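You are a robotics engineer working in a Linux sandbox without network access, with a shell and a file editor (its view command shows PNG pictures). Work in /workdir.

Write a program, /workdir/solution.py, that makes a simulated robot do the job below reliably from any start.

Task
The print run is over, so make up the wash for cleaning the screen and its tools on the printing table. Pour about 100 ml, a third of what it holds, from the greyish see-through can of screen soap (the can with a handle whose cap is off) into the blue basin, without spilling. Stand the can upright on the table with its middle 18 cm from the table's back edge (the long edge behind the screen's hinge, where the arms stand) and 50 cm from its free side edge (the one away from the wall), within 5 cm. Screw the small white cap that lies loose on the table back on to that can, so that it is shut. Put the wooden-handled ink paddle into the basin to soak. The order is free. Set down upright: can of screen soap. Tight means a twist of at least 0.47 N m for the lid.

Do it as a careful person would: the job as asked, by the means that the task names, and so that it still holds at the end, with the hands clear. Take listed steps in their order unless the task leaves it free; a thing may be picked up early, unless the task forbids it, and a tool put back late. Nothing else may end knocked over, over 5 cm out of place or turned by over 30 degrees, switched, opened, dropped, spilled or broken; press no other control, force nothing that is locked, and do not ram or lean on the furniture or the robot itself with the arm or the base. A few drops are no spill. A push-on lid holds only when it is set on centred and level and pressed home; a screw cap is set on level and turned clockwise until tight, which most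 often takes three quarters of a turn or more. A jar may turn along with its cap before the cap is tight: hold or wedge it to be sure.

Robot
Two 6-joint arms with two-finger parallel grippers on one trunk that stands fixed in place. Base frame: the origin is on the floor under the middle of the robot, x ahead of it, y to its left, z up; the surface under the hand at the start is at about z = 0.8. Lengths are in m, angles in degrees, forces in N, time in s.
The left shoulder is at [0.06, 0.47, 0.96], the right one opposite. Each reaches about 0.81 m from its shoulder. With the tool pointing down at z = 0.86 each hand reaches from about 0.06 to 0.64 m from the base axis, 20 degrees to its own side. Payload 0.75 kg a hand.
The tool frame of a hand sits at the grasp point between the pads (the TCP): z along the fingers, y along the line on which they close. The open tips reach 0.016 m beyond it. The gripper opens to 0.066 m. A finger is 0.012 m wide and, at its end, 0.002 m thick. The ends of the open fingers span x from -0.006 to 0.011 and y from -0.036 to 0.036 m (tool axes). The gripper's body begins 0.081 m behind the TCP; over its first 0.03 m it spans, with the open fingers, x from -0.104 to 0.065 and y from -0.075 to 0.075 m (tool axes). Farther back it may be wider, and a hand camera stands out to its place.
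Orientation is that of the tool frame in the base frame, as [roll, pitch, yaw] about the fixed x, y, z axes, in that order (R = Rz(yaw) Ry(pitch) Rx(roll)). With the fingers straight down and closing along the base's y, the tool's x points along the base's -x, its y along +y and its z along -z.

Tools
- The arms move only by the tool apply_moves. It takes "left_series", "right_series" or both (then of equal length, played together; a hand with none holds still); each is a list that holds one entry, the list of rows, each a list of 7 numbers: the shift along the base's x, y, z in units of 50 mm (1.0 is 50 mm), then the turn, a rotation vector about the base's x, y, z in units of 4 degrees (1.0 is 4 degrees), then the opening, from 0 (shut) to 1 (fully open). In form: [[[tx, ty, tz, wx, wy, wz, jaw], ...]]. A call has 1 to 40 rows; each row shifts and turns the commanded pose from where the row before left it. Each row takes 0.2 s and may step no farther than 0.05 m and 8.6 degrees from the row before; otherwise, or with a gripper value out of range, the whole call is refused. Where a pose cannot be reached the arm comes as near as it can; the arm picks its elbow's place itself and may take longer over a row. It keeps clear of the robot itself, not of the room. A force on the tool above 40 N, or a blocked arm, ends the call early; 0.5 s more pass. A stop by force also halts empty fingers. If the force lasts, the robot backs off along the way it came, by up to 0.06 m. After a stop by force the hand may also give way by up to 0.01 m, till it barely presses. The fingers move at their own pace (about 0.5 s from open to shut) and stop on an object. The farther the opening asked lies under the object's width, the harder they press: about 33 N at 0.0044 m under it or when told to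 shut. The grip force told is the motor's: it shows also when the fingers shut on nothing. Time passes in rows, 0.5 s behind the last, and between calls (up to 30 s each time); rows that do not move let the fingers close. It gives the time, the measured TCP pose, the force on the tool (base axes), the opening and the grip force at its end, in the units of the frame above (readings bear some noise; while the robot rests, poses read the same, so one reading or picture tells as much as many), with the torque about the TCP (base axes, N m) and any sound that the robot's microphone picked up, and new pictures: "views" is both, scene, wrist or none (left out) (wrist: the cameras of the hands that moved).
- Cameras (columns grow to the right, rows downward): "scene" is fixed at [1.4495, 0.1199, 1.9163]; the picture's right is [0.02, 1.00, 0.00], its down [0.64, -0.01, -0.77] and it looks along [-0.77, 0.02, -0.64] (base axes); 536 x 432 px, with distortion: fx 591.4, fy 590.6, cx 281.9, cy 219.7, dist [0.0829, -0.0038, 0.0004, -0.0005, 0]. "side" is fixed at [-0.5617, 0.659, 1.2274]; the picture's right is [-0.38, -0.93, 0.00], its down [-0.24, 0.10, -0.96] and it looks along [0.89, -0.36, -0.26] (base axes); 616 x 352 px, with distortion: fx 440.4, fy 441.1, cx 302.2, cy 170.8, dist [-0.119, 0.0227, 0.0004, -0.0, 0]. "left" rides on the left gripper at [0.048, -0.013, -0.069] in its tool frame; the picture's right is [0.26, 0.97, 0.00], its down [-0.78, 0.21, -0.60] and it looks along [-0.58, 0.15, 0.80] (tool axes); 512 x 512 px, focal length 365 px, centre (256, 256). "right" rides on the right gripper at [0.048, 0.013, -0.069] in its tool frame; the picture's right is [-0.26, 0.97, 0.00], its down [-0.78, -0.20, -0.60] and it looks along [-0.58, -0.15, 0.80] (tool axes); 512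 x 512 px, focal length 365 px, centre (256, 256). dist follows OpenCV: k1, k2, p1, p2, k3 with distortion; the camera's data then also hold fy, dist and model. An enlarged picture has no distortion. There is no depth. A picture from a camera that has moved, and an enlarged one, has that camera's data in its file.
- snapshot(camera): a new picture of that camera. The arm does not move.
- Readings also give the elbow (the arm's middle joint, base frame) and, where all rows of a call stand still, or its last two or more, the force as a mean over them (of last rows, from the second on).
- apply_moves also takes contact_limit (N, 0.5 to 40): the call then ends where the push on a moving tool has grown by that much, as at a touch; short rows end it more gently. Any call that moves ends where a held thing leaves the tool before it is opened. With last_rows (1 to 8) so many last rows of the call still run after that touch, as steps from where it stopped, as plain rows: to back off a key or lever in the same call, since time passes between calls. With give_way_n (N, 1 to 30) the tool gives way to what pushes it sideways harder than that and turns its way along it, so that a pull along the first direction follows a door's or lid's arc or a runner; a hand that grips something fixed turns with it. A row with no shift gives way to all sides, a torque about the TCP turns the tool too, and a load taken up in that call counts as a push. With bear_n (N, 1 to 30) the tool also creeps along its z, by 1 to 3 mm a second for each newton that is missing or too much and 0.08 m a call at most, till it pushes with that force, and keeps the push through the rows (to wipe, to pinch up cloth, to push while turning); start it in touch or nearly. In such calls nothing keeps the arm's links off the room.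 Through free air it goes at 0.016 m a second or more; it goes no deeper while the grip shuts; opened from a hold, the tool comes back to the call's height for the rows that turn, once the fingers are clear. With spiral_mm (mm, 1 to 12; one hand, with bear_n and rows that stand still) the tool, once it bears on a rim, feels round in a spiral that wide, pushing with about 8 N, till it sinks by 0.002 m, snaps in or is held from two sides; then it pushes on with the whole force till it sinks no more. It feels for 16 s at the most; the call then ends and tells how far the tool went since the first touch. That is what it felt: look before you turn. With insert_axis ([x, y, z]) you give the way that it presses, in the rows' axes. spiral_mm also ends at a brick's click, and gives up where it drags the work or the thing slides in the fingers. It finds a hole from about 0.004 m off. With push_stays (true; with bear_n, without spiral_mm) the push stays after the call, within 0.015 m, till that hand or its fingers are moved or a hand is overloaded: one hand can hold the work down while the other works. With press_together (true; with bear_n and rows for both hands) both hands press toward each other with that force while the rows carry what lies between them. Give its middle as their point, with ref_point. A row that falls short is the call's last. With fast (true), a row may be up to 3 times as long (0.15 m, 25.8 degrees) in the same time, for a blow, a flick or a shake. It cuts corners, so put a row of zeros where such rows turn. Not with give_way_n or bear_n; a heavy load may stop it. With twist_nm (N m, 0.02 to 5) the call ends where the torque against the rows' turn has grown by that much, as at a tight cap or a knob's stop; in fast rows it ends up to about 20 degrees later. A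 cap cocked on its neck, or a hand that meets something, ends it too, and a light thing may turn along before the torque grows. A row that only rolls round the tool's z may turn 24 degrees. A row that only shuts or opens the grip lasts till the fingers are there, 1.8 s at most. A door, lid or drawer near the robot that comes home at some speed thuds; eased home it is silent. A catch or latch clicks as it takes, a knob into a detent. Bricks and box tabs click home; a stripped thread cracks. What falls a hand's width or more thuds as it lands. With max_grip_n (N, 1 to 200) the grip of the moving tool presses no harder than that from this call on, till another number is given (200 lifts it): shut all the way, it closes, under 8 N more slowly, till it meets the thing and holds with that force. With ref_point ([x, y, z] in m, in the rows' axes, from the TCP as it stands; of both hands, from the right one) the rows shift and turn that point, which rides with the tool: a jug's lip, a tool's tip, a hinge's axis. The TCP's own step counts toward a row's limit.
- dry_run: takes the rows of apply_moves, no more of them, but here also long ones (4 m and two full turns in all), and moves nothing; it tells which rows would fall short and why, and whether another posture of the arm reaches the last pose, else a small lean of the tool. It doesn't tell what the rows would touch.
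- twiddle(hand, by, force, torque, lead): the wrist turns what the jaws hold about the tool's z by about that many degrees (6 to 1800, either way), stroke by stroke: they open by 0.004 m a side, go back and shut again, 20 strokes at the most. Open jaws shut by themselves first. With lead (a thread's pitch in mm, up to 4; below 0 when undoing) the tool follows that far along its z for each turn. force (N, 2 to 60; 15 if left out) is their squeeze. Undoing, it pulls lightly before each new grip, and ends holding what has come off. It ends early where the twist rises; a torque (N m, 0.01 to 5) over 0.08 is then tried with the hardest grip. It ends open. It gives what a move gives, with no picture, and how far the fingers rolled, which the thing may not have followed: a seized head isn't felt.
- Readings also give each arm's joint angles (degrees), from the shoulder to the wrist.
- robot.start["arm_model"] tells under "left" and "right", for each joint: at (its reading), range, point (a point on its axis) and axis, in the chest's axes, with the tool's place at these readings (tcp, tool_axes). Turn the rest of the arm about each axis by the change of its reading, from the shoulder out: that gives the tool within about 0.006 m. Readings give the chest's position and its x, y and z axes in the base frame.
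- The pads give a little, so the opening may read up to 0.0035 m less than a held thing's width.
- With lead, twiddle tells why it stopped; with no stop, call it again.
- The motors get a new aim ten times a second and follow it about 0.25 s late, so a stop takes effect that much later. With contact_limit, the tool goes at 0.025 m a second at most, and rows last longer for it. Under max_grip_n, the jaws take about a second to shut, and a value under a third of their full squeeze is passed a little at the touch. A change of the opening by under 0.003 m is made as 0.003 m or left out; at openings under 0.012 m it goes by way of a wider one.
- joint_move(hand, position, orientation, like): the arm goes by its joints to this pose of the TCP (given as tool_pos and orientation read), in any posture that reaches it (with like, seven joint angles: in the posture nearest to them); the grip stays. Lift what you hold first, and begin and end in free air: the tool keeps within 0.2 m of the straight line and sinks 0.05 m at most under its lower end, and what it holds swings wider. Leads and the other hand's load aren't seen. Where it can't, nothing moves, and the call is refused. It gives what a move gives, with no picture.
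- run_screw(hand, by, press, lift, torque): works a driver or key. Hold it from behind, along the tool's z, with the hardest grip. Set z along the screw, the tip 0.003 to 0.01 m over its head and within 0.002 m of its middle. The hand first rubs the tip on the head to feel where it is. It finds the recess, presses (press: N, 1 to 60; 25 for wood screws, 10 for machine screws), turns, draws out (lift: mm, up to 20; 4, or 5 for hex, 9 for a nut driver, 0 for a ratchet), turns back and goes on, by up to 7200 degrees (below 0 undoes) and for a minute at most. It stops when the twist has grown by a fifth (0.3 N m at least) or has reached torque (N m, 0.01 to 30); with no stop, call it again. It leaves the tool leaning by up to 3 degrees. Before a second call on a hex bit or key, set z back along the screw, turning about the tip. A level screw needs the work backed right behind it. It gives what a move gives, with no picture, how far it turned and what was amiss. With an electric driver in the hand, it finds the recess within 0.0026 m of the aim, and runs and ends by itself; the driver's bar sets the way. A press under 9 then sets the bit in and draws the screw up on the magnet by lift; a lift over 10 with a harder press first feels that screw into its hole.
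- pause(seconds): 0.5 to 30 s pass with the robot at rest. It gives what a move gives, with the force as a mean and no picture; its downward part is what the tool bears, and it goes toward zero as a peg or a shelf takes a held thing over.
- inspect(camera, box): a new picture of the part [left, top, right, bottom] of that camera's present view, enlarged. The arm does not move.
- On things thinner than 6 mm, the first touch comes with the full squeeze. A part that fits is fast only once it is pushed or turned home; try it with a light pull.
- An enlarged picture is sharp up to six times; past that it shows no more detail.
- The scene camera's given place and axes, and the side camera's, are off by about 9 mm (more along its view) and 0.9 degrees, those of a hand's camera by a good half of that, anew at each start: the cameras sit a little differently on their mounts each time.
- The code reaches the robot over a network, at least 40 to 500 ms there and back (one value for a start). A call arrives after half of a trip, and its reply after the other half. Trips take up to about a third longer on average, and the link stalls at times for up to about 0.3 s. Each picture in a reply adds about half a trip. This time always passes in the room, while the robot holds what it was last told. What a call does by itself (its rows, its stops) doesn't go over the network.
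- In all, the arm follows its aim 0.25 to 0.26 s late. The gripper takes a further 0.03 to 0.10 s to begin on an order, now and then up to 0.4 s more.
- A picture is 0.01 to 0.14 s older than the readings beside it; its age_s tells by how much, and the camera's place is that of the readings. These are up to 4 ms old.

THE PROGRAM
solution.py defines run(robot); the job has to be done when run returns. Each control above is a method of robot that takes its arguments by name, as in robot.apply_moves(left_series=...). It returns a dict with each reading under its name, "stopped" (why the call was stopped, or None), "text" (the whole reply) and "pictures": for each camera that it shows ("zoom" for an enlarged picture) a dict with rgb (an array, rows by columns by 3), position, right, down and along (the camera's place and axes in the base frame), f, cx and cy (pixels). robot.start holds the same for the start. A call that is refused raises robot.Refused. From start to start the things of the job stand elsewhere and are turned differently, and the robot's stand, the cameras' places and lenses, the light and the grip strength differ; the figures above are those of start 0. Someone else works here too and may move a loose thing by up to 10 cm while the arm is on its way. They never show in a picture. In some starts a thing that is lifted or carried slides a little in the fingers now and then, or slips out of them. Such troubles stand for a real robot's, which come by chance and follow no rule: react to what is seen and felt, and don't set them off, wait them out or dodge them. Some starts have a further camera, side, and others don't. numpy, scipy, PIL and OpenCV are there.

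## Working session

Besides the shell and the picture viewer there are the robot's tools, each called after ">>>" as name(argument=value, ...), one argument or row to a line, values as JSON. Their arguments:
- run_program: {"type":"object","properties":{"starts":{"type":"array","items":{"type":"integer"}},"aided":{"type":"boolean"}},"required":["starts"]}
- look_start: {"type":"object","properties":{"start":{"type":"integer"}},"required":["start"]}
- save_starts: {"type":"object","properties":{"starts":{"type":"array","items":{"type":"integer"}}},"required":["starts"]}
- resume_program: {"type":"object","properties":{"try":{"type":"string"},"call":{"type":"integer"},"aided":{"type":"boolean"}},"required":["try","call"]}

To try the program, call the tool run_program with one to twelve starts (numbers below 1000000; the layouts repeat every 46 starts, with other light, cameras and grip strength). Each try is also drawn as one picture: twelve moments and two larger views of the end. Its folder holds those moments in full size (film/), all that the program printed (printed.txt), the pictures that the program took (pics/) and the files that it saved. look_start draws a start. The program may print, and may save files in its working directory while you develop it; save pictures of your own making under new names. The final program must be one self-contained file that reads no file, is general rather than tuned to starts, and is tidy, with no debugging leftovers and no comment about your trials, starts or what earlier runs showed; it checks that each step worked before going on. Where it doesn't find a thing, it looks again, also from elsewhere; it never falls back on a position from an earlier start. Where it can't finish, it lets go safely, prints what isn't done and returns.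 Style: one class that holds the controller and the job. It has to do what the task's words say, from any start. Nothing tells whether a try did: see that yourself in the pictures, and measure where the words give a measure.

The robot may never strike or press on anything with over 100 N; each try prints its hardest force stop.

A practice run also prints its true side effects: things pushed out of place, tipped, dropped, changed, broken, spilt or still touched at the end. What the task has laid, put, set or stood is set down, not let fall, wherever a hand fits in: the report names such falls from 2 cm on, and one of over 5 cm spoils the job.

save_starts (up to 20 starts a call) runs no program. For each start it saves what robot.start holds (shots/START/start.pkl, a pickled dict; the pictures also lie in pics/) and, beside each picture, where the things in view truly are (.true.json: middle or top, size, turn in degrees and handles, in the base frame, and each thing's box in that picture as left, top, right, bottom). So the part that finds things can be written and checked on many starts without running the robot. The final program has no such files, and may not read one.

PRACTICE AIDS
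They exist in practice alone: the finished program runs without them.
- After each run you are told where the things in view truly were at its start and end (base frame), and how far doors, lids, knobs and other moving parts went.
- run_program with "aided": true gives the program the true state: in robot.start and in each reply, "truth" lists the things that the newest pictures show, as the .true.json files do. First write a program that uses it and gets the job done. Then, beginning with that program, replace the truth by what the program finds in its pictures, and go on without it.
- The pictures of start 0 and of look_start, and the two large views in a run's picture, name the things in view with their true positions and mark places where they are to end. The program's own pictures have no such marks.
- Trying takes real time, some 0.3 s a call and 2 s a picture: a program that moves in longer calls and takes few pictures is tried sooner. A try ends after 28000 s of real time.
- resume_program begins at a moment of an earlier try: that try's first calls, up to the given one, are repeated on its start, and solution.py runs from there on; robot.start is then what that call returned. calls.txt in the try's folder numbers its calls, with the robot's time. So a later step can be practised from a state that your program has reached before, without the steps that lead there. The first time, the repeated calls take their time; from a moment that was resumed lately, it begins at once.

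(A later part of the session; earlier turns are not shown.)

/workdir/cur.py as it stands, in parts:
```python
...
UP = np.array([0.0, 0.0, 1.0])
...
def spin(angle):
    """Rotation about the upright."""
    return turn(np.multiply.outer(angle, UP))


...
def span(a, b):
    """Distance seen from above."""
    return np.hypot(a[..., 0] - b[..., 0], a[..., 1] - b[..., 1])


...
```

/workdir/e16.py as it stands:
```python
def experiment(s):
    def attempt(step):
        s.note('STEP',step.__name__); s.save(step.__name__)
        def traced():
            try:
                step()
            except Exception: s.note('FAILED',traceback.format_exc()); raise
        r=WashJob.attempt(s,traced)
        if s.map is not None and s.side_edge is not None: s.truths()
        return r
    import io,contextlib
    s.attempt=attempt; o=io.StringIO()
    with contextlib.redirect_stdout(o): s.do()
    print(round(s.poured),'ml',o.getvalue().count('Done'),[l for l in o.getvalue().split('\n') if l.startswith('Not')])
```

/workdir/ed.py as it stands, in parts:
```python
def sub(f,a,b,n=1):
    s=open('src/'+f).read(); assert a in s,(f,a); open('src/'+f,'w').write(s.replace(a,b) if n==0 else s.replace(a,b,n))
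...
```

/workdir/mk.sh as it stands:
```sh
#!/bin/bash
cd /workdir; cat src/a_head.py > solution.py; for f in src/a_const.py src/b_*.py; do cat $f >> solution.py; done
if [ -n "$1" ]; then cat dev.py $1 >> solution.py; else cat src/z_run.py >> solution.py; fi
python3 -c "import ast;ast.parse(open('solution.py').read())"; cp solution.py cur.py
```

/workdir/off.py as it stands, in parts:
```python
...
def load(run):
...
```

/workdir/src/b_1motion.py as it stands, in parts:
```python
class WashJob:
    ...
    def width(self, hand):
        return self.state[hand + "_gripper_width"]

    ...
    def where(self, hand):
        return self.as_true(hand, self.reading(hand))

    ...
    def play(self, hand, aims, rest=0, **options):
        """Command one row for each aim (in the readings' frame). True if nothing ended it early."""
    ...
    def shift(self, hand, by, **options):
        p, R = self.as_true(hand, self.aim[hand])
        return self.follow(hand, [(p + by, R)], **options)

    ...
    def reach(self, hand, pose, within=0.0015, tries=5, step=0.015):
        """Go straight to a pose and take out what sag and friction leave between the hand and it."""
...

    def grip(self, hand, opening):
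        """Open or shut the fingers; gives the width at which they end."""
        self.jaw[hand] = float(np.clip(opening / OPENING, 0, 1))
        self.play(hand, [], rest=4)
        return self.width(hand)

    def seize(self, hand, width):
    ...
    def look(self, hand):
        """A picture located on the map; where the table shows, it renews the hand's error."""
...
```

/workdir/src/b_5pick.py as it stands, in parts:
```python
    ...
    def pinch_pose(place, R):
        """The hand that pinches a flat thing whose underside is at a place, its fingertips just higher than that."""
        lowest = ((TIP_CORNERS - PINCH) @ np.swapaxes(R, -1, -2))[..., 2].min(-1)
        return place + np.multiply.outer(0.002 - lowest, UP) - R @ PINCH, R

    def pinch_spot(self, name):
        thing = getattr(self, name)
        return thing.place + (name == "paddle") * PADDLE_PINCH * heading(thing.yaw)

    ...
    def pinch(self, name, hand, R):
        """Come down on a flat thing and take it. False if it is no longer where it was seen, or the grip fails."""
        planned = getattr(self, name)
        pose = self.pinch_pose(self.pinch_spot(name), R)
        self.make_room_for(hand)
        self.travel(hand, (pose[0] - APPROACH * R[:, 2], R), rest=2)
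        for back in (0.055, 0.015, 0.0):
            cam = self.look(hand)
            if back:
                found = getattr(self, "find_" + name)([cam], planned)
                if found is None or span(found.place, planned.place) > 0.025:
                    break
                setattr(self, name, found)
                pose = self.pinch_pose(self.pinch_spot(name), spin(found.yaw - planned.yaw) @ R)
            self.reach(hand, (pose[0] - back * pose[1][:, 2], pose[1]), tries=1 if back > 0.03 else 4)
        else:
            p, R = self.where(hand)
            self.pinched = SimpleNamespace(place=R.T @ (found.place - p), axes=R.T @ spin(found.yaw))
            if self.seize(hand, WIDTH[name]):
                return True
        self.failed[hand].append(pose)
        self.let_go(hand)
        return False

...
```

```bash
cd /workdir && cat src/b_6cap.py src/b_7job.py src/z_run.py; cat dev.py; cat sm.sh n.sh ed.py
```

```text
    # ---- capping ----

    @staticmethod
    def handle_way(place, yaw):
        """Poses of the left hand on its way to the can's handle: high, before it, and on it (on the last axis)."""
        R = attitude(yaw + 180, 75, 180)
        p = at_height(place + 0.055 * heading(yaw), 0.136)
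        before = p - 0.05 * R[..., 2]
        return np.stack([before + 0.12 * UP, before + 0.04 * UP, p], -2), np.stack([R] * 3, -3)

    def screw_costs(self, places):
        """Costs by place of the can and heading of the right hand that stands upright over it."""
        n, toward = combinations(np.arange(len(places)), TURNS)
        p, R = self.pinch_pose(at_height(places[n], CAP_SEAT - CAP_HEIGHT), attitude(toward))
        costs = self.ease("right", np.stack([p, p + 0.06 * UP], 1), np.stack([R, R], 1))
        return costs.reshape(len(places), -1)

    def capping_costs(self, places, _):
        """Costs by place and turn of the can for holding it with the left hand and capping it with the right."""
        n, swing = combinations(np.arange(len(places)), TURNS)
        costs = self.ease("left", *self.handle_way(places[n], self.can.yaw + swing), False).reshape(len(places), -1)
        return costs + np.where(self.clear_of_cap(places) > 0.16, self.screw_costs(places).min(1), np.inf)[:, None]

    def hold_handle(self):
        """Pinch the can's handle with the left hand, so that the can cannot turn."""
        def pose(stage):
            return [part[stage] for part in self.handle_way(self.can.place, self.can.yaw)]

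        self.make_room_for("left")
        self.travel("left", pose(0), rest=2)
        self.look("left")
        for stage in (0, 1):
            self.reach("left", pose(stage), within=0.004, tries=2)
            if self.find_top(self.look("left"), 0.022) is None:
                break
        else:
            self.reach("left", pose(2), tries=4)
            if self.seize("left", WIDTH["handle"]):
                return True
        self.failed["left"].append(pose(2))
        self.release_handle()
        return False

    def release_handle(self):
        self.grip("left", OPENING)
        self.shift("left", 0.015 * UP - 0.05 * self.where("left")[1][:, 2], step=0.015)
        self.rise("left", self.hover(*self.where("left"))[2])

    def seat_cap(self):
        """Set the pinched cap level on the can's neck. True if it has sunk over it."""
        away = np.abs(wrap(TURNS - self.can.yaw - 180))
        R = attitude(TURNS[(self.screw_costs(self.can.place[None])[0] + away / 200).argmin()])
        axes = spin(bearing(R[:, 0]) - bearing(self.pinched.axes[0]))
        beside = self.hand_for(at_height(self.can.place - 0.021 * R[:, 0], CAN_HEIGHT + 0.045), axes)
        self.rise("right", beside[0][2])
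        if not self.holds("right"):
            return False
        self.travel("right", beside, rest=2)
        self.reach("right", beside, within=0.003, tries=2)
        cam, rise = self.look("right"), CAP_HEIGHT * self.pinched.axes[:, 2]
        top = find_held_cap(placed(cam, *self.mount["right"]), self.pinched.place + rise)
        mouth = self.find_top(cam, 0.022)
        if top is None or mouth is None:
            return False
        self.pinched.place = top - rise
        for height, within in ((0.008, 0.002), (0.004, 0.001)):
            self.reach("right", self.hand_for(at_height(mouth, CAN_HEIGHT + height), axes), within)
            self.look("right")
        for search in ({}, {"spiral_mm": 5}):
            self.play("right", [], rest=14, bear_n=4, insert_axis=[0, 0, -1], **search)
            self.aim["right"] = self.reading("right")
            self.look("right")
            p, R = self.where("right")
            if (p + R @ top)[2] < TABLE_Z + CAP_SEAT + 0.005:
                return self.holds("right")
        return False

    def roll(self, by, step, rise=0.0, **options):
        """Roll the right hand about the cap's axis, clockwise from above. True if nothing ended it early."""
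        (p, R), middle = self.aim["right"], self.pinched.place * [1, 1, 0]
        shares = np.linspace(0, 1, int(abs(by) / step) + 2)[1:]
        return self.play("right", [(p + R @ (middle - spin(share * by) @ middle) + share * rise * UP, R @ spin(share * by))
                                   for share in shares], **options)

    def regrip_cap(self, seat):
        """Let go of the cap, roll the wrist all the way back and take the cap again."""
        self.jaw["right"] = 1.0
        self.shift("right", 0.003 * UP, rest=2)
        self.shift("right", 0.027 * UP)
        self.roll(-ROLL_END - self.joints("right")[5], 8, rest=1)
        R = self.where("right")[1]
        self.reach("right", self.hand_for(seat, spin(bearing((R @ self.pinched.axes)[:, 0]))))
        return abs(self.grip("right", 0) - WIDTH["cap"]) < 0.004

    def tighten(self):
        """Turn the snug cap on in small steps; gives the greatest twist that the wrist felt."""
        most = 0
        for _ in range(6):
            self.roll(7, 2)
            most = max(most, -np.dot(self.state["right_ft_torque"], self.reading("right")[1][:, 2]))
            if most > FIRM_TWIST:
                break
        return most

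    def screw_cap(self):
        """Turn the seated cap down stroke by stroke. True once the twist tells that it is tight."""
        p, R = self.where("right")
        seat, snug = p + R @ self.pinched.place - 0.001 * UP, False
        for _ in range(8):
            if self.joints("right")[5] > ROLL_END - (45 if snug else 15) and not self.regrip_cap(seat):
                break
            if not snug:
                by = ROLL_END - self.joints("right")[5]
                snug = not self.roll(by, 6, -THREAD_PITCH * by / 360, twist_nm=SNUG_TWIST)
            elif self.tighten() > TIGHT_TWIST:
                return True
            else:
                snug = False
        return False

    def cap_can(self):
        for _ in range(6):
            self.need("cap", "can", "basin")
            spot = np.array([self.back_edge + 0.12, max(self.side_edge + 0.08, -0.38), TABLE_Z])
            if span(self.cap.place, spot) > 0.04:
                swing = bearing(spot - shoulder("right")) - bearing(self.cap.place - shoulder("right"))
                self.shift_flat("cap", spot, swing)
                continue
            self.arrange(self.capping_costs)
            R, costs = self.pinches("cap", 0)
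            p, R = self.pinch_pose(self.cap.place, R)
            k = self.choose_pinch(p[:, None], R[:, None], costs + self.pinch_costs("right", p, R))
            if not self.hold_handle():
                self.look_round()
                continue
            seated = self.pinch("cap", "right", R[k]) and self.seat_cap()
            if seated:
                tight = self.screw_cap()
                self.let_go("right")
                self.rise("right", TABLE_Z + CAP_SEAT + 0.09)
            elif self.jaw["right"] == 0:
                self.put_back("right")
            self.release_handle()
            if seated:
                self.cap, self.can_height = None, CAP_SEAT - 0.002
                self.stowed.add("cap")
                if not self.can_stands("right"):
                    self.look_round()
                if not tight:
                    raise Trouble("the cap is on, but does not get tight")
                return
            self.look_round()
        raise Trouble("the cap did not get on the can")

    # ---- the whole job ----

    def stand_can(self):
        def costs(places, _):
            miss = span(places[:, None] + 0.007 * heading(self.can.yaw + TURNS), self.table_place(GOAL))
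            miss[0, 0] += np.inf if self.can_fell else -0.008
            return np.where(miss < 0.028, 600 * miss**2, np.inf)

        self.arrange(costs)

    def attempt(self, step):
        """Run a step. If it cannot be finished, put back what the hands hold and give the reason."""
        try:
            step()
            return None
        except Exception as trouble:
            reason = str(trouble)
        for hand in ("right", "left"):
            if self.jaw[hand] < 1:
                with suppress(Trouble):
                    self.put_back(hand)
        return reason

    def do(self):
        """Survey the table and do the steps; what fails is tried once more after a look round."""
        steps = {"pour the soap": self.pour, "soak the paddle": self.soak_paddle,
                 "screw the cap on": self.cap_can, "stand the can in its place": self.stand_can}
        unseen = self.attempt(self.survey) and self.attempt(self.survey)
        for name, step in steps.items():
            reason = unseen or self.attempt(step)
            if reason and not (unseen or self.attempt(self.look_round) or self.attempt(step)):
                reason = None
            print(f"Not done: {name}, because {reason}." if reason else f"Done: {name}.")
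        for hand in SIDE:
            with suppress(Trouble):
                self.park(hand)


def run(robot):
    WashJob(robot).do()
import pickle, time as _time, traceback
np.set_printoptions(precision=4,suppress=True,linewidth=200)
class Dev(WashJob):
    def __init__(s,robot):
        LAST['s']=s; s.log=[]; s.notes=[]; s.T={}; s.t0=_time.time()
        for t in robot.start.get('truth',[]): s.keep(t)
        super().__init__(robot)
    def call(s,name,**a):
        r=super().call(name,**a); s.log.append((name,a,{k:v for k,v in r.items() if k!='pictures'})); s.flush()
        for t in r.get('truth',[]): s.keep(t)
        extra=[l for l in r['text'].split('\n') if not l.startswith(('left_','right_','chest','time_s','left joints','right joints','stops so far'))]
        if name not in('snapshot','inspect') and (extra or r['stopped']): s.note('  !',name,r['stopped'],extra)
        return r
    def note(s,*a):
        s.notes.append('[%d %.0f] '%(len(s.log),s.state['time_s'])+' '.join(str(np.round(x,4)) if isinstance(x,(np.ndarray,float)) else str(x) for x in a))
    def look(s,hand):
        c=super().look(hand); pass
        s.cams.append((len(s.log),SimpleNamespace(**{k:v for k,v in vars(c).items() if k in('p','R','f','c','hand','reading','width','located','matches')},png=cv2.imencode('.jpg',c.rgb,[1,97])[1])))
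        s.note('look',hand,LAST['matches'] if c.located else 0,np.round(s.error[hand][0]*1e3,1),np.round(turn_of(s.error[hand][1]),1)); return c
    cams=[]
    def keep(s,t):
        k=t['name'].split()[-1]
        if k!='lid' or (t['name']=='lid' and t['centre'][0]<.72 and t['centre'][1]<.3): s.T[k]=t
    def flush(s):
        if len(s.log)%20==0:
            import resource
            open('notes.txt','w').write('\n'.join(s.notes)+'\n'); open('mem.txt','w').write('%d MB %.0f cpu %d calls %.0f real\n'%(resource.getrusage(0).ru_maxrss/1024,_time.process_time(),len(s.log),_time.time()-s.t0))
    def st(s,h,tag=''):
        S=s.state; s.note(tag,h,'p',s.where(h)[0],'lag',np.round((s.reading(h)[0]-s.aim[h][0])*1e3,1),np.round(turn_of(s.reading(h)[1]@s.aim[h][1].T),1),'F',S[h+'_ft_force'],'T',S[h+'_ft_torque'],'w',S[h+'_gripper_width'],S[h+'_finger_force'],'q',np.round(s.joints(h)).astype(int))
    def tr(s,n):
        t=s.T[n]; s.note('TRUE',n,t['centre'],t.get('yaw'),t.get('tilt'),{k:v for k,v in t.items() if k not in('name','centre','size','yaw','tilt','box')})
    def true_can(s):
        t=s.T['soap']; return at_height(np.array(t['centre'])-0.0145*heading(t['yaw']),0),t['yaw']
    def zoom(s,cam,P,half):
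        pic=s.robot.start['pictures'].get(cam) or s.pics0[cam]; c=camera(pic); u,v=project(c,np.array(P)); H,W=c.rgb.shape[:2]
        hw=min(half*c.f/np.linalg.norm(P-c.p),W/2-1); hh=hw*H/W; u=np.clip(u,hw,W-hw); v=np.clip(v,hh,H-hh)
        return s.call('inspect',camera=cam,box=[int(u-hw),int(v-hh),int(u+hw),int(v+hh)])
    def truths(s):
        if not s.T: return
        mm=lambda a,b: None if a is None else np.round((a-b)[:2]*1e3).astype(int)
        ax,yaw=s.true_can(); p=s.paddle
        s.note('ERR basin',mm(s.basin,s.T['basin']['centre']),'can',s.can and (mm(s.can.place,ax),round(wrap(s.can.yaw-yaw))),'at',ax,yaw,'tilt',s.T['soap']['tilt'],'pad',p and (mm(p.place,s.T['paddle']['centre']),round(wrap(p.yaw-s.T['paddle']['yaw']))),'cap',s.cap and mm(s.cap.place,s.T['lid']['centre']) if 'lid' in s.T else s.cap)
    def plan_move(s,*a):
        m=super().plan_move(*a); s.note('MOVE',m); return m
    def find_top(s,cam,reach):
        t=super().find_top(cam,reach); s.note('top',t,round(LAST['best'],2),'yaw',s.can.yaw,9,s.T and s.T['soap']['yaw']); return t
    def take_can(s,h,*a):
        r=super().take_can(h,*a); s.st(h,'TAKE %s'%r); return r
    def let_go(s,h,*a):
        s.st(h,'letgo'); super().let_go(h,*a)
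    def look_round(s):
        s.note('LOOKROUND'); super().look_round(); s.truths()
    def dump(s):
        def thin(c):
            if c is not None:
                for k in('shade','bright','wood','olive','blue','green','dull_yellow'): vars(c).pop(k,None)
        for c in [c for k,c in s.cams]+getattr(s,'views',[])+[c for z in getattr(s,'zs',[]) for c in z[3:]]: thin(c)
        for n,a,r in s.log: r.pop('pictures',None)
        s.state.pop('pictures',None)
        open('notes.txt','w').write('\n'.join(s.notes)+'\n')
        pickle.dump(dict(log=s.log,cams=s.cams,start=s.robot.start,vars={k:v for k,v in vars(s).items() if k not in('robot','log','notes','cams','attempt')}),open('log.pkl','wb'))
def run(robot):
    s=Dev(robot)
    try: experiment(s)
    except Exception: s.note(traceback.format_exc()); print(traceback.format_exc()[-700:])
    s.dump()
def aid(s):
    s.basin=at_height(np.array(s.T['basin']['centre']),0); k=s.T['table']['top']; s.back_edge=k[0]-0.125; s.side_edge=k[1]-0.6
    p,y=s.true_can(); s.can=SimpleNamespace(place=p,yaw=y)
def _save(s,tag):
    v={k:v for k,v in vars(s).items() if k not in('robot','log','notes','cams','views','zs','state','attempt')}
    pickle.dump(v,open('ck_%s.pkl'%tag,'wb')); s.note('CHECKPOINT',tag,len(s.log))
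def _restore(s,run,tag):
    vars(s).update(pickle.load(open('/workdir/runs/%s/ck_%s.pkl'%(run,tag),'rb')))
Dev.save=_save; Dev.restore=_restore
def _rel(s,tag):
    if s.T:
        ax,yaw=s.true_can(); l=s.T['lid']; s.note('REL',tag,'lid-axis',np.round((np.array(l['centre'])-ax)*1e3,1),'tilt',l['tilt'],'can yaw',yaw,s.T['soap']['tilt'],ax,'rel',wrap(l['yaw']-yaw))
    s.st('right'); s.st('left')
Dev.rel=_rel

LAST=dict(best=0,flat=0,matches=0)
def _wrapf(name,key,pick):
    f=globals()[name]
    def g(*a,**k):
        r=f(*a,**k); LAST[key]=pick(r); return r
    globals()[name]=g
_wrapf('best_of','best',lambda r:float(r[1])); _wrapf('match_flat','flat',lambda r:float(r[2])); _wrapf('match_features','matches',lambda r:len(r[0]))
def _after(name,fn):
    f=getattr(WashJob,name)
    def g(s,*a,**k):
        r=f(s,*a,**k); fn(s,r,*a); return r
    setattr(Dev,name,g)
_after('slide',lambda s,r,h:s.note('slide',r,round(LAST['best'],2),s.width(h)))
_after('find_paddle',lambda s,r,*a:s.note('sight paddle',r,LAST['flat'],len(a)))
_after('find_cap',lambda s,r,*a:s.note('sight cap',r,LAST['flat'],len(a)))
_after('find_basin',lambda s,r,*a:s.note('basin',r,LAST['flat'],s.T and s.T['basin']['centre']))
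_after('find_can',lambda s,r,*a:s.note('can',r,LAST['best']))
_after('gauge',lambda s,r,*a:s.note('pool',round(s.tilt('left'),1),s.T and s.T['soap']['tilt'],round(s.poured),s.width('left')))
_after('hold_handle',lambda s,r:s.rel('handle %s'%r))
_after('seat_cap',lambda s,r:(s.rel('seated %s'%r),s.save('seated')))
_after('screw_cap',lambda s,r:s.rel('screwed %s'%r))
_after('tighten',lambda s,r:s.note('twist',r))
_after('pinch',lambda s,r,n,h,R:s.st(h,'PINCH %s %s'%(n,r)))
_after('sink_paddle',lambda s,r,y:s.note('SUNK',r))
_after('soaking_plans',lambda s,r:s.note('paddle cost',r[2].min()))
_held=find_held_cap
def find_held_cap(cam,guess):
    r=_held(cam,guess); LAST['s'].note('inhand',r,guess,LAST['best']); return r
#!/bin/bash
# short summary of the unusual events of runs
for r in "$@"; do echo == $r; ./n.sh $r 'LOOKR|STEP|!|inhand None|top None|sight .* None|TAKE False|SUNK False|PINCH .* False|REL .* False|Trouble|Error' 125 | grep -v -E 'torque grew|it sank' | sed -E 's/; the commanded pose.*//; s/can yaw.*//; s/! apply_moves //; s/, approached as far as the arm can//; s/ lag .*//; s/ yaw .*//; s/^\[([0-9]+) [0-9]+\]/\1/' | tr '\n' ';' | fold -w 4000; echo; done
#!/bin/bash
# n.sh run pattern width
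grep -E "$2" /workdir/runs/$1/notes.txt | sed -E 's/np\.(float|int)[0-9]+//g; s/array//g; s/namespace//; s/ +/ /g' | cut -c1-${3:-200}
def sub(f,a,b,n=1):
    s=open('src/'+f).read(); assert a in s,(f,a); open('src/'+f,'w').write(s.replace(a,b) if n==0 else s.replace(a,b,n))
def cut(f,a,b,new):
    s=open('src/'+f).read(); i=s.index(a); j=s.index(b,i) if b else len(s); open('src/'+f,'w').write(s[:i]+new+s[j:])
```

```bash
cd /workdir && ls runs | tail -12; cat q46.py; R=$(ls runs | grep '^027' | grep 26$ | head -1); echo $R; ls runs/027* | head -30; ./sm.sh $(cd runs; ls -d 027*26* 027*/*26* 2>/dev/null | head -1)
```

```text
026_start20
026_start21
026_start27
026_start38
027_start11
027_start16
027_start18
027_start22
027_start23
027_start25
027_start26
027_start38
import pickle,sys,numpy as np
from cur import *
run,a,b=sys.argv[1],int(sys.argv[2]),int(sys.argv[3])
L=pickle.load(open('runs/'+run+'/log.pkl','rb'))
for k,(n,ar,r) in enumerate(L['log'],1):
    if a<=k<=b:
        o=[k,n[:5]]
        for h in SIDE:
            if h+'_series' in ar:
                rows=np.array(ar[h+'_series'][0]); o+=[h[0],len(rows),np.round(rows[:,:3].sum(0)*50).astype(int).tolist(),'p',np.round(r[h+'_tool_pos'],3).tolist(),'F',np.round(r[h+'_ft_force']).astype(int).tolist(),'w',r[h+'_gripper_width'],'q',np.round(np.delete(r[h+'_joint angles'],2)).astype(int).tolist()]
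        if r['stopped']: o.append(r['stopped'][:70])
        for t in r.get('truth',[]):
            if t['name'].split()[-1] in sys.argv[4:] and t['centre'][0]<0.75: o+=[t['name'].split()[-1],np.round(t['centre'],3).tolist(),t.get('yaw'),t.get('tilt')]
        print(*o)
027_start26
runs/027_start11:
calls.txt
ck_cap_can.pkl
ck_pour.pkl
ck_seated.pkl
ck_soak_paddle.pkl
ck_stand_can.pkl
ck_survey.pkl
film
film.png
log.pkl
mem.txt
notes.txt
pics
printed.txt
solution.py

runs/027_start16:
calls.txt
ck_cap_can.pkl
ck_pour.pkl
ck_seated.pkl
ck_soak_paddle.pkl
ck_stand_can.pkl
ck_survey.pkl
film
film.png
log.pkl
mem.txt
notes.txt
== 027_start26
0 STEP survey;22 STEP pour;82 STEP soak_paddle;122 stopped in row 1 (left hand): the force on the tool passed its limit at 40 N (the readings are from a;124 PINCH paddle False left p [ 0.3481 -0.0357 0.9578];124 LOOKROUND;156 stopped in row 1 (left hand): the force on the tool passed its limit at 40 N (the readings are from a;159 PINCH paddle False left p [ 0.3473 -0.0358 0.9844];159 LOOKROUND;214 stopped in row 1 (left hand): the force on the tool passed its limit at 41 N (the readings are from a;216 PINCH paddle False left p [0.3272 0.0488 0.9561];216 LOOKROUND;245 stopped in row 2 (left hand): the force on the tool passed its limit at 40 N (the readings are from a;260 STEP cap_can;384 STEP stand_can;
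```

```bash
cd /workdir && python3 q46.py 027_start26 110 124 paddle; echo; python3 q46.py 027_start26 146 158 paddle; echo;  python3 q46.py 027_start26 204 216 paddle; echo; python3 q46.py 027_start26 234 250 paddle; ./n.sh 027_start26 'look left|PINCH' 150 | sed -n '20,70p'
```

```text
110 snaps paddle [0.348, -0.059, 0.806] -89.0 0
111 apply l 5 [3, -14, -49] p [0.352, -0.025, 0.875] F [4, -5, 6] w 0.0661 q [57, 41, 65, 7, 62, -38] paddle [0.348, -0.059, 0.806] -89.0 0
112 snaps paddle [0.348, -0.059, 0.806] -89.0 0
113 apply l 5 [0, -8, -45] p [0.351, -0.032, 0.827] F [-1, 2, 5] w 0.0661 q [58, 46, 65, 7, 57, -38] paddle [0.348, -0.059, 0.806] -89.0 0
114 apply l 2 [0, -1, 2] p [0.35, -0.031, 0.826] F [-13, 21, 1] w 0.0661 q [58, 46, 65, 7, 58, -38] paddle [0.348, -0.059, 0.806] -89.0 0
115 apply l 2 [1, -2, 3] p [0.351, -0.032, 0.827] F [-8, 14, 2] w 0.0661 q [58, 46, 64, 7, 58, -38] paddle [0.348, -0.059, 0.806] -89.0 0
116 apply l 2 [1, -1, 2] p [0.352, -0.033, 0.829] F [-11, 18, 0] w 0.0661 q [58, 46, 64, 7, 58, -38] paddle [0.348, -0.059, 0.806] -89.0 0
117 snaps paddle [0.348, -0.059, 0.806] -89.0 0
118 apply l 2 [0, -3, -14] p [0.352, -0.039, 0.821] F [-2, 1, 5] w 0.0661 q [58, 47, 64, 8, 56, -39] paddle [0.348, -0.059, 0.806] -89.0 0
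119 apply l 2 [0, 2, -5] p [0.352, -0.038, 0.82] F [-8, 12, 6] w 0.0661 q [58, 47, 64, 8, 56, -39] paddle [0.348, -0.059, 0.806] -89.0 0
120 apply l 2 [0, 1, -4] p [0.352, -0.038, 0.82] F [-10, 16, 9] w 0.0661 q [58, 47, 64, 8, 56, -39] paddle [0.348, -0.059, 0.806] -89.0 0
121 apply l 2 [0, 1, -4] p [0.352, -0.038, 0.82] F [-13, 20, 12] w 0.0661 q [58, 47, 63, 8, 57, -38] paddle [0.348, -0.059, 0.806] -89.0 0
122 apply l 4 [0, 0, 0] p [0.349, -0.039, 0.82] F [0, 2, 0] w 0.0426 q [58, 47, 63, 8, 57, -38] stopped in row 1 (left hand): the force on the tool passed its limit a paddle [0.343, -0.06, 0.806] -90.0 0
123 apply l 4 [0, 0, 0] p [0.348, -0.04, 0.82] F [5, -7, 0] w 0.0655 q [58, 47, 63, 8, 57, -38] paddle [0.343, -0.06, 0.806] -90.0 0
124 apply l 12 [0, 0, 150] p [0.348, -0.042, 0.953] F [-3, 7, -10] w 0.0655 q [58, 43, 45, 7, 81, -35] paddle [0.343, -0.06, 0.806] -90.0 0

146 apply l 24 [-154, -166, -157] p [0.343, -0.012, 0.929] F [4, -3, 8] w 0.0655 q [57, 35, 65, 9, 68, -40] paddle [0.343, -0.06, 0.806] -90.0 0
147 snaps paddle [0.343, -0.06, 0.806] -90.0 0
148 apply l 6 [2, -12, -61] p [0.346, -0.023, 0.867] F [3, -3, 5] w 0.0655 q [58, 41, 66, 7, 61, -38] paddle [0.343, -0.06, 0.806] -90.0 0
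149 snaps paddle [0.343, -0.06, 0.806] -90.0 0
150 apply l 4 [0, -9, -38] p [0.345, -0.032, 0.828] F [-5, 8, 2] w 0.0655 q [58, 45, 66, 7, 56, -38] paddle [0.343, -0.06, 0.806] -90.0 0
151 snaps paddle [0.343, -0.06, 0.806] -90.0 0
152 apply l 2 [0, -5, -13] p [0.345, -0.034, 0.82] F [-14, 26, 11] w 0.0658 q [58, 46, 66, 7, 56, -38] paddle [0.343, -0.06, 0.806] -90.0 0
153 apply l 2 [0, -2, -4] p [0.347, -0.036, 0.82] F [-11, 21, 16] w 0.0661 q [58, 46, 65, 7, 56, -38] paddle [0.343, -0.06, 0.806] -90.0 0
154 apply l 2 [-1, 0, -4] p [0.347, -0.038, 0.821] F [-2, 10, 23] w 0.0661 q [58, 46, 65, 7, 56, -38] paddle [0.343, -0.06, 0.806] -90.0 0
155 apply l 2 [-2, 1, -4] p [0.348, -0.038, 0.82] F [2, 4, 25] w 0.0661 q [58, 46, 65, 7, 55, -38] paddle [0.343, -0.06, 0.806] -90.0 0
156 apply l 4 [0, 0, 0] p [0.348, -0.039, 0.82] F [-5, 11, 2] w 0.0574 q [58, 46, 65, 8, 55, -37] stopped in row 1 (left hand): the force on the tool passed its limit a paddle [0.338, -0.06, 0.806] -90.0 0
157 apply l 4 [0, 0, 0] p [0.347, -0.039, 0.82] F [6, -7, 1] w 0.0655 q [58, 46, 65, 7, 55, -38] paddle [0.338, -0.06, 0.806] -90.0 0
158 apply l 12 [0, 0, 150] p [0.346, -0.041, 0.951] F [-2, 5, -10] w 0.0655 q [59, 42, 47, 6, 79, -35] paddle [0.338, -0.06, 0.806] -90.0 0

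204 snaps paddle [0.338, 0.032, 0.806] -74.0 0
205 apply l 6 [10, -9, -61] p [0.34, 0.046, 0.871] F [2, -3, 6] w 0.0655 q [57, 36, 74, -2, 70, -20] paddle [0.338, 0.032, 0.806] -74.0 0
206 snaps paddle [0.338, 0.032, 0.806] -74.0 0
207 apply l 4 [-3, 6, -43] p [0.337, 0.052, 0.83] F [3, -4, 6] w 0.0655 q [57, 38, 78, -2, 64, -19] paddle [0.338, 0.032, 0.806] -74.0 0
208 apply l 2 [0, 0, -1] p [0.337, 0.052, 0.828] F [4, -4, 6] w 0.0655 q [57, 38, 78, -2, 64, -19] paddle [0.338, 0.032, 0.806] -74.0 0
209 snaps paddle [0.338, 0.032, 0.806] -74.0 0
210 apply l 2 [-1, -1, -15] p [0.336, 0.052, 0.818] F [-4, 9, 12] w 0.0655 q [57, 39, 78, -2, 63, -19] paddle [0.338, 0.032, 0.806] -74.0 0
211 apply l 2 [1, 0, -4] p [0.336, 0.051, 0.818] F [-2, 2, 20] w 0.0658 q [57, 39, 78, -2, 63, -20] paddle [0.338, 0.032, 0.806] -74.0 0
212 apply l 2 [0, 1, -4] p [0.336, 0.051, 0.818] F [-10, 16, 22] w 0.0658 q [57, 39, 78, -2, 63, -20] paddle [0.338, 0.032, 0.806] -74.0 0
213 apply l 2 [0, 1, -4] p [0.336, 0.051, 0.818] F [-4, 6, 30] w 0.0661 q [57, 39, 78, -2, 63, -20] paddle [0.338, 0.032, 0.806] -74.0 0
214 apply l 4 [0, 0, 0] p [0.329, 0.047, 0.818] F [3, 0, 1] w 0.0302 q [58, 39, 78, -1, 63, -19] stopped in row 1 (left hand): the force on the tool passed its limit a paddle [0.331, 0.029, 0.806] -73.0 0
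215 apply l 4 [0, 0, 0] p [0.327, 0.047, 0.818] F [-3, 6, -1] w 0.0661 q [58, 39, 78, -1, 63, -19] paddle [0.331, 0.029, 0.806] -73.0 0
216 apply l 12 [0, 0, 150] p [0.328, 0.046, 0.95] F [-1, 3, -9] w 0.0661 q [58, 33, 63, -1, 87, -20] paddle [0.331, 0.029, 0.806] -73.0 0

234 snaps paddle [0.331, 0.029, 0.806] -73.0 0
235 apply r 10 [-180, -152, 42] p [0.278, -0.451, 1.116] F [11, 3, 6] w 0.0658 q [6, -24, 103, -1, 104, 3] paddle [0.331, 0.029, 0.806] -73.0 0
236 apply l 14 [229, -293, -39] p [0.498, 0.157, 1.075] F [-21, 14, -10] w 0.0661 q [29, 29, 48, 17, 89, 92] paddle [0.331, 0.029, 0.806] -73.0 0
237 snaps paddle [0.331, 0.029, 0.806] -73.0 0
238 apply l 22 [-183, -80, -157] p [0.317, 0.075, 0.926] F [1, 1, 5] w 0.0661 q [55, 17, 95, 6, 54, -25] paddle [0.331, 0.029, 0.806] -73.0 0
239 snaps paddle [0.331, 0.029, 0.806] -73.0 0
240 apply l 5 [8, -10, -58] p [0.324, 0.064, 0.868] F [2, 0, 6] w 0.0661 q [56, 24, 96, 4, 47, -24] paddle [0.331, 0.029, 0.806] -73.0 0
241 snaps paddle [0.331, 0.029, 0.806] -73.0 0
242 apply l 4 [3, -7, -38] p [0.326, 0.058, 0.829] F [3, -1, 6] w 0.0661 q [56, 29, 96, 4, 42, -24] paddle [0.331, 0.029, 0.806] -73.0 0
243 snaps paddle [0.331, 0.029, 0.806] -73.0 0
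244 apply l 2 [1, -5, -14] p [0.326, 0.057, 0.82] F [-7, 15, 18] w 0.0661 q [56, 30, 96, 4, 41, -25] paddle [0.331, 0.029, 0.806] -73.0 0
245 apply l 2 [1, -3, -4] p [0.326, 0.055, 0.82] F [1, -3, 0] w 0.0661 q [56, 30, 96, 5, 41, -26] stopped in row 2 (left hand): the force on the tool passed its limit a paddle [0.331, 0.029, 0.806] -73.0 0
246 apply l 4 [0, 0, 0] p [0.326, 0.056, 0.82] F [4, -7, 1] w 0.0188 q [56, 30, 96, 5, 40, -26] paddle [0.334, 0.03, 0.806] -75.0 0
247 apply l 7 [0, 0, 90] p [0.324, 0.058, 0.893] F [-1, 0, -9] w 0.0188 q [56, 24, 91, 4, 54, -24] paddle [0.331, 0.033, 0.879] -76.0 1
248 apply l 35 [71, 378, 120] p [0.396, 0.429, 1.036] F [-13, 5, -8] w 0.0188 q [18, -5, 102, -18, 82, 90] paddle [0.403, 0.454, 1.024] 73.0 3
249 apply r 24 [14, 646, -22] p [0.29, 0.195, 1.084] F [-8, -25, -5] w 0.0658 q [70, 39, 45, 6, 38, 146] paddle [0.404, 0.454, 1.025] 73.0 3
250 snaps paddle [0.404, 0.454, 1.025] 73.0 3
[145 221] look left 787 [ 4.6 -1.4 8.9] [-0.8 0.4 2.7]
[147 227] look left 463 [-0.1 5.4 5.4] [-1.2 2.4 2.7]
[149 230] look left 206 [0.4 5.9 5.3] [-1.2 2.3 2.8]
[151 232] look left 44 [0.6 6.3 5.3] [-1.1 2.3 2.9]
[159 242] PINCH paddle False left p [ 0.3473 -0.0358 0.9844] lag [ -1.8 -3.2 -10.7] [ 1.3 0.2 -2. ] F [-7.6, 13.5, -9.7] T [-0.43, -0.14, 0.0] w 0.065
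[162 248] look left 560 [ 2.9 -5.2 6.7] [-1.6 -0.6 2.6]
[164 250] look left 1114 [-0.3 -3.7 6. ] [-1.2 -0. 2.5]
[166 253] look left 817 [-0.5 -3.5 6.6] [-1.6 0.1 2.8]
[168 256] look left 804 [ 0.4 -0.7 7.2] [-2. 0.7 2.8]
[180 277] look left 752 [ 4.4 -1.4 9.1] [-0.9 0.5 2.7]
[190 294] PINCH paddle True right p [ 0.3409 -0.0441 0.8194] lag [ 0.7 -5.3 -5.5] [-0.8 0.3 0.2] F [-2.0, -3.0, 2.8] T [-0.23, 0.21, 0.09] w 0.0188 33
[204 317] look left 726 [-1.1 2.1 6.1] [-1.4 1.4 3.1]
[206 320] look left 358 [-1. 2.7 5.8] [-1.4 1.4 3.2]
[209 323] look left 59 [-0.5 2.7 5.9] [-1.4 1.2 3.4]
[216 333] PINCH paddle False left p [0.3272 0.0488 0.9561] lag [ -1.4 -1.2 -17.9] [ 1.9 1.2 -0.4] F [-1.4, 2.8, -9.3] T [-0.28, -0.32, 0.03] w 0.0661 
[219 337] look left 762 [ 2.1 -5.2 6.2] [-1.3 -0.5 2.5]
[221 340] look left 1145 [-0.3 -3.2 5.9] [-1.1 -0. 2.5]
[223 343] look left 992 [-0.6 -3.1 6.4] [-1.5 0.1 2.6]
[225 346] look left 1050 [-0.1 -0.9 7.1] [-1.8 0.7 2.8]
[237 368] look left 735 [ 4.7 -1.5 9.1] [-0.8 0.5 2.7]
[239 374] look left 424 [-0.5 4.3 5.4] [-1.6 1.9 3. ]
[241 376] look left 147 [-0.4 4.4 5.3] [-1.6 1.9 3.1]
[243 378] look left 0 [-0.4 4.4 5.3] [-1.6 1.9 3.1]
[246 382] PINCH paddle True left p [0.3259 0.0599 0.8251] lag [ 0.2 0.3 -0.2] [0. 0. 0.3] F [4.3, -6.8, 0.9] T [0.32, 0.12, -0.06] w 0.0188 32.7 q [-5
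[252 403] look left 0 [-0.4 4.4 5.3] [-1.6 1.9 3.1]
[260 417] look left 31 [ 7.7 -0.4 7.7] [-1.3 -0.1 3.3]
[272 436] PINCH cap True right p [ 0.4234 -0.0634 0.8152] lag [ 0.9 -2.9 -16.1] [-0. 1.3 0.8] F [3.9, 4.7, 1.3] T [-0.09, 0.1, -0.04] w 0.0357 33.0 q 
[285 460] look left 886 [11. 7.9 8.2] [-0.2 2.6 1.7]
[287 463] look left 685 [12.1 8.6 7.6] [-0.3 2.7 2.1]
[289 465] look left 452 [12.8 8.7 7.6] [-0.2 2.7 2.1]
[296 477] look left 130 [10.6 8.4 4.4] [0.3 3.1 1.9]
[302 486] look left 356 [9.5 7.9 4.8] [0.4 3.2 1.5]
[327 532] look left 387 [10.9 8.1 5.5] [0.1 3.2 1.8]
[328 532] look left 377 [11. 8. 5.6] [0.1 3.1 1.8]
[331 536] look left 236 [12.1 8.8 5.5] [0.2 3.1 2. ]
[349 558] PINCH cap True right p [ 0.3955 -0.3395 0.8187] lag [ 5.4 -0. -6.2] [1.4 0.3 1.1] F [-0.7, 0.4, 3.3] T [0.13, -0.27, 0.01] w 0.0357 33.3 q [
```

```bash
cd /workdir && cat > q51.py <<'E'
import pickle,sys,glob,numpy as np
for run in sorted(glob.glob('runs/02[5-7]_*')):
    try: L=pickle.load(open(run+'/log.pkl','rb'))['log']
    except Exception: continue
    out=[]
    for k,(n,ar,r) in enumerate(L):
        for h in('left','right'):
            if h+'_series' in ar:
                rows=np.array(ar[h+'_series'][0])
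                if len(rows)==4 and not rows.any() and r[h+'_tool_pos'][2]<0.85:
                    j=k-1
                    while L[j][0]=='apply_moves' and h+'_series' in L[j][1]: j-=1
                    s=[]
                    for m in range(j+1,k):
                        rr=np.array(L[m][1][h+'_series'][0])
                        s.append('%d/%.1f/%d'%(round(rr[:,2].sum()*50),(L[m][2][h+'_tool_pos'][2]-L[m-1][2][h+'_tool_pos'][2])*1e3,L[m][2][h+'_ft_force'][2]))
                    out.append('%s%d:'%(h[0],r[h+'_gripper_width']*1e3)+' '.join(s))
    print(run[5:],' | '.join(out))
E
python3 q51.py
```

```text
Traceback (most recent call last):
  File "/workdir/q51.py", line 16, in <module>
    s.append('%d/%.1f/%d'%(round(rr[:,2].sum()*50),(L[m][2][h+'_tool_pos'][2]-L[m-1][2][h+'_tool_pos'][2])*1e3,L[m][2][h+'_ft_force'][2]))
                                                                              ~~~~~~~~~^^^^^^^^^^^^^^^
KeyError: 'left_tool_pos'
```

```bash
cd /workdir && cat > q51.py <<'E'
import pickle,sys,glob,numpy as np
for run in sorted(glob.glob(sys.argv[1] if len(sys.argv)>1 else 'runs/02[5-7]_*')):
    try: L=pickle.load(open(run+'/log.pkl','rb'))['log']
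    except Exception: continue
    out=[]; S={}; St=[]
    for n,a,r in L: S={**S,**r}; St.append(S)
    for k,(n,ar,r) in enumerate(L):
        for h in('left','right'):
            if h+'_series' in ar:
                rows=np.array(ar[h+'_series'][0])
                if len(rows)==4 and not rows.any() and r[h+'_tool_pos'][2]<0.85:
                    j=k-1
                    while L[j][0]=='apply_moves' and h+'_series' in L[j][1]: j-=1
                    s=[]
                    for m in range(j+1,k):
                        rr=np.array(L[m][1][h+'_series'][0])
                        s.append('%d/%.1f/%d'%(round(rr[:,2].sum()*50),(St[m][h+'_tool_pos'][2]-St[m-1][h+'_tool_pos'][2])*1e3,St[m][h+'_ft_force'][2]))
                    out.append('%s%d:'%(h[0],r[h+'_gripper_width']*1e3)+' '.join(s))
    print(run[5:],' | '.join(out))
E
python3 q51.py
```

```text
025_start12 l18:-13/-13.4/2 | r36:-12/-5.9/5 -5/-4.8/6 -1/-1.9/5
025_start135 r18:-15/-14.4/5 | l18:-14/-15.6/3 1/3.2/2 -1/0.0/4 -1/-2.7/2 | r36:-15/-12.4/5 -2/-1.8/5 -1/-1.8/3 | r36:-9/-0.8/5 -8/-5.1/6 -4/-8.0/3 2/-0.8/2
025_start17 l18:-14/-11.9/3 -1/-0.6/4 -1/-0.4/4 | r35:-15/-16.7/3 2/-1.2/1 3/0.2/0 2/0.2/0 | r36:-16/-15.3/6
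025_start21 l18:-13/-12.5/3 0/0.3/2 -1/0.0/2 -1/-1.0/2 | r36:-9/-1.2/4 -8/-7.8/5 -2/-4.6/2 2/0.3/1
025_start27 l18:-8/-1.0/2 -7/-7.8/2 -1/-0.3/3 | r36:-15/-10.1/5 -4/-4.6/5
025_start29 l0:-14/-3.7/9 -8/-0.4/12 -8/-0.1/15 -8/-0.1/20 | l18:-13/-10.9/4 -2/-3.1/3 | r36:-13/-10.1/5 -3/-6.2/1 2/0.2/4 2/0.0/2 | r36:-12/-5.9/7 -5/-6.6/2
025_start36 l0:-14/-11.1/4 -2/-1.5/5 -1/-0.9/6 0/-0.6/4 | l18:-11/-5.4/2 -5/-4.2/2 -1/-1.3/2 | r36:-13/-8.3/4 -4/-4.0/4 | r36:-15/-14.1/6
025_start6 l18:-14/-14.6/2 | r36:-14/-14.1/3 | r36:-15/-14.2/5
026_start10 l18:-14/-12.1/6 -2/-2.3/2 | r36:-15/-15.6/3 | r36:-14/-14.4/6
026_start12 l18:-11/-11.5/4 0/1.8/5 -1/-0.4/4 | r36:-15/-15.8/5 | r36:-14/-14.3/5
026_start20 l18:-15/-14.7/5 | r36:-12/-7.5/3 -3/-1.6/5 -2/-1.5/3 -1/-3.7/2 | r36:-13/-5.1/6 -6/-6.3/5 -1/-1.3/4
026_start21 l18:-13/-11.6/3 -1/-1.5/4 0/0.2/2 | l18:-16/-17.7/4 1/-0.9/4 2/-0.3/1 2/-0.1/0 | r36:-14/-12.9/3 -1/-0.8/5 -1/-0.6/3 0/-2.8/6 | r36:-13/-5.7/6 -6/-7.8/5 1/-0.4/4
026_start27 r18:-14/-14.2/4 1/-1.6/1 2/0.5/1 1/0.8/1 | l18:-13/-7.5/5 -4/-5.5/2 0/-0.2/3 0/-0.1/2 | r36:-13/-8.7/3 -3/-1.2/4 -2/-0.5/5 -2/-3.5/2 | r36:-13/-6.3/5 -5/-6.2/7
026_start38 r36:-13/-8.5/2 -4/-2.2/4 -2/-4.3/3 2/0.4/3
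027_start11 l18:-13/-9.1/4 -3/-1.5/6 -2/-2.4/4 | l18:-15/-15.6/4 1/-0.9/4 2/0.3/2 1/0.8/2 | r35:-15/-10.6/4 -3/-4.3/4 | r36:-15/-14.8/6
027_start16 l18:-16/-14.6/4 -1/-1.9/5 | r35:-15/-16.3/4 1/-0.5/3 1/-0.6/2 2/-0.1/1 | r36:-15/-14.9/7
027_start18 l18:-13/-7.9/4 -4/-2.5/5 -2/-3.5/2 | r36:-11/-9.1/2 -2/-1.9/3 | r36:-15/-15.7/6
027_start22 l18:-13/-10.1/2 -2/-2.1/4 | r36:-15/-15.1/5 | r36:-15/-16.2/6 1/-0.6/4 2/-0.1/0 2/-0.3/-2
027_start23 l18:-14/-13.8/6 | r35:-16/-16.5/4 0/-2.5/2 2/0.4/2 2/2.3/0 | r35:-15/-15.0/4
027_start25 l18:-16/-17.0/4 1/-0.7/3 2/-0.4/3 2/0.0/0 | r36:-14/-14.7/3 | r36:-15/-14.4/5
027_start26 l42:-14/-7.8/5 -5/-1.0/5 -4/-0.1/8 -4/-0.1/11 | l57:-13/-8.2/11 -4/0.1/16 -4/0.3/22 -4/-0.1/24 | r18:-14/-16.5/2 2/1.7/3 | l30:-15/-9.7/12 -4/0.0/19 -4/0.0/21 -4/0.0/29 | l18:-14/-8.5/18 -4/-0.1/0 | r35:-16/-18.1/1 2/0.0/2 2/-0.3/1 2/-0.1/0 | r35:-13/-11.8/4 -1/0.0/6 -1/-0.9/3 -1/-0.1/4
027_start38 l18:-12/-6.4/3 -5/-4.9/2 | r35:-15/-14.5/3 | r36:-14/-12.0/5 -1/-0.1/5 -1/-1.7/4
```

```bash
cd /workdir && cp -r src src_bak_c && PYTHONPATH=. python3 - <<'E'
from ed import *
sub('b_1motion.py','''        self.play(hand, [], rest=4)
        return self.width(hand)
''','''        if not self.play(hand, [], rest=4):
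            self.play(hand, [], rest=4)
        return self.width(hand)
''')
sub('b_1motion.py','''    def grip(self, hand, opening):''','''    def touch_down(self, hand, pose):
        """Reach a pose just over the table. Fingertips that meet the table sooner are not pressed on to it."""
        self.reach(hand, pose, tries=1)
        for _ in range(3):
            level, aimed = self.where(hand)[0][2], self.aim[hand][0][2]
            self.reach(hand, pose, tries=1)
            asked = aimed - self.aim[hand][0][2]
            if asked > 0.003 and level - self.where(hand)[0][2] < asked / 4:
                self.shift(hand, (asked + 0.003) * UP, rest=1)
                break

    def grip(self, hand, opening):''')
sub('b_5pick.py','''        for back in (0.055, 0.015, 0.0):
            cam = self.look(hand)
            if back:
                found = getattr(self, "find_" + name)([cam], planned)
                if found is None or span(found.place, planned.place) > 0.025:
                    break
                setattr(self, name, found)
                pose = self.pinch_pose(self.pinch_spot(name), spin(found.yaw - planned.yaw) @ R)
            self.reach(hand, (pose[0] - back * pose[1][:, 2], pose[1]), tries=1 if back > 0.03 else 4)
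        else:
            p, R = self.where(hand)
''','''        for back, tries in ((0.055, 1), (0.015, 4)):
            found = getattr(self, "find_" + name)([self.look(hand)], planned)
            if found is None or span(found.place, planned.place) > 0.025:
                break
            setattr(self, name, found)
            pose = self.pinch_pose(self.pinch_spot(name), spin(found.yaw - planned.yaw) @ R)
            self.reach(hand, (pose[0] - back * pose[1][:, 2], pose[1]), tries=tries)
        else:
            self.look(hand)
            self.touch_down(hand, pose)
            p, R = self.where(hand)
''')
E
./mk.sh e16.py; python3 q46.py 025_start36 1 400 paddle | grep -B12 -A3 'apply l 4 \[0, 0, 0\].* w 0.000' | cut -c1-170 | head -40
```

```text
(no output)
```

```bash
cd /workdir && ./sm.sh 025_start36 025_start29; ./n.sh 025_start36 'PINCH' 120
```

```text
== 025_start36
0 STEP survey;21 STEP pour;126 STEP soak_paddle;139 stopped in row 4 (right hand): the held thing left the tool;144 LOOKROUND;178 LOOKROUND;191 None ['right hand out of reach: row 1 (row 1: joint 5 at its end (1;192 None ['right hand out of reach: row 1 (row 1: joint 5 at its end (1;230 STEP cap_can;292 stopped in row 5 (left hand): the held thing left the tool;297 LOOKROUND;329 stopped in row 5 (left hand): the held thing left the tool;334 LOOKROUND;388 stopped in row 4 (right hand): the held thing left the tool;393 LOOKROUND;406 None ['right hand out of reach: row 1 (row 1: joint 5 at its end (1;407 None ['right hand out of reach: row 1 (row 1: joint 5 at its end (1;493 STEP stand_can;
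== 025_start29
0 STEP survey;22 STEP pour;83 top None 0.37;137 STEP soak_paddle;172 stopped in row 1 (left hand): the force on the tool passed its limit at 40 N (the readings are from a;173 LOOKROUND;193 None ['left hand out of reach: row 13 (row 13: the arm is stretched;243 STEP cap_can;320 LOOKROUND;424 STEP stand_can;
```

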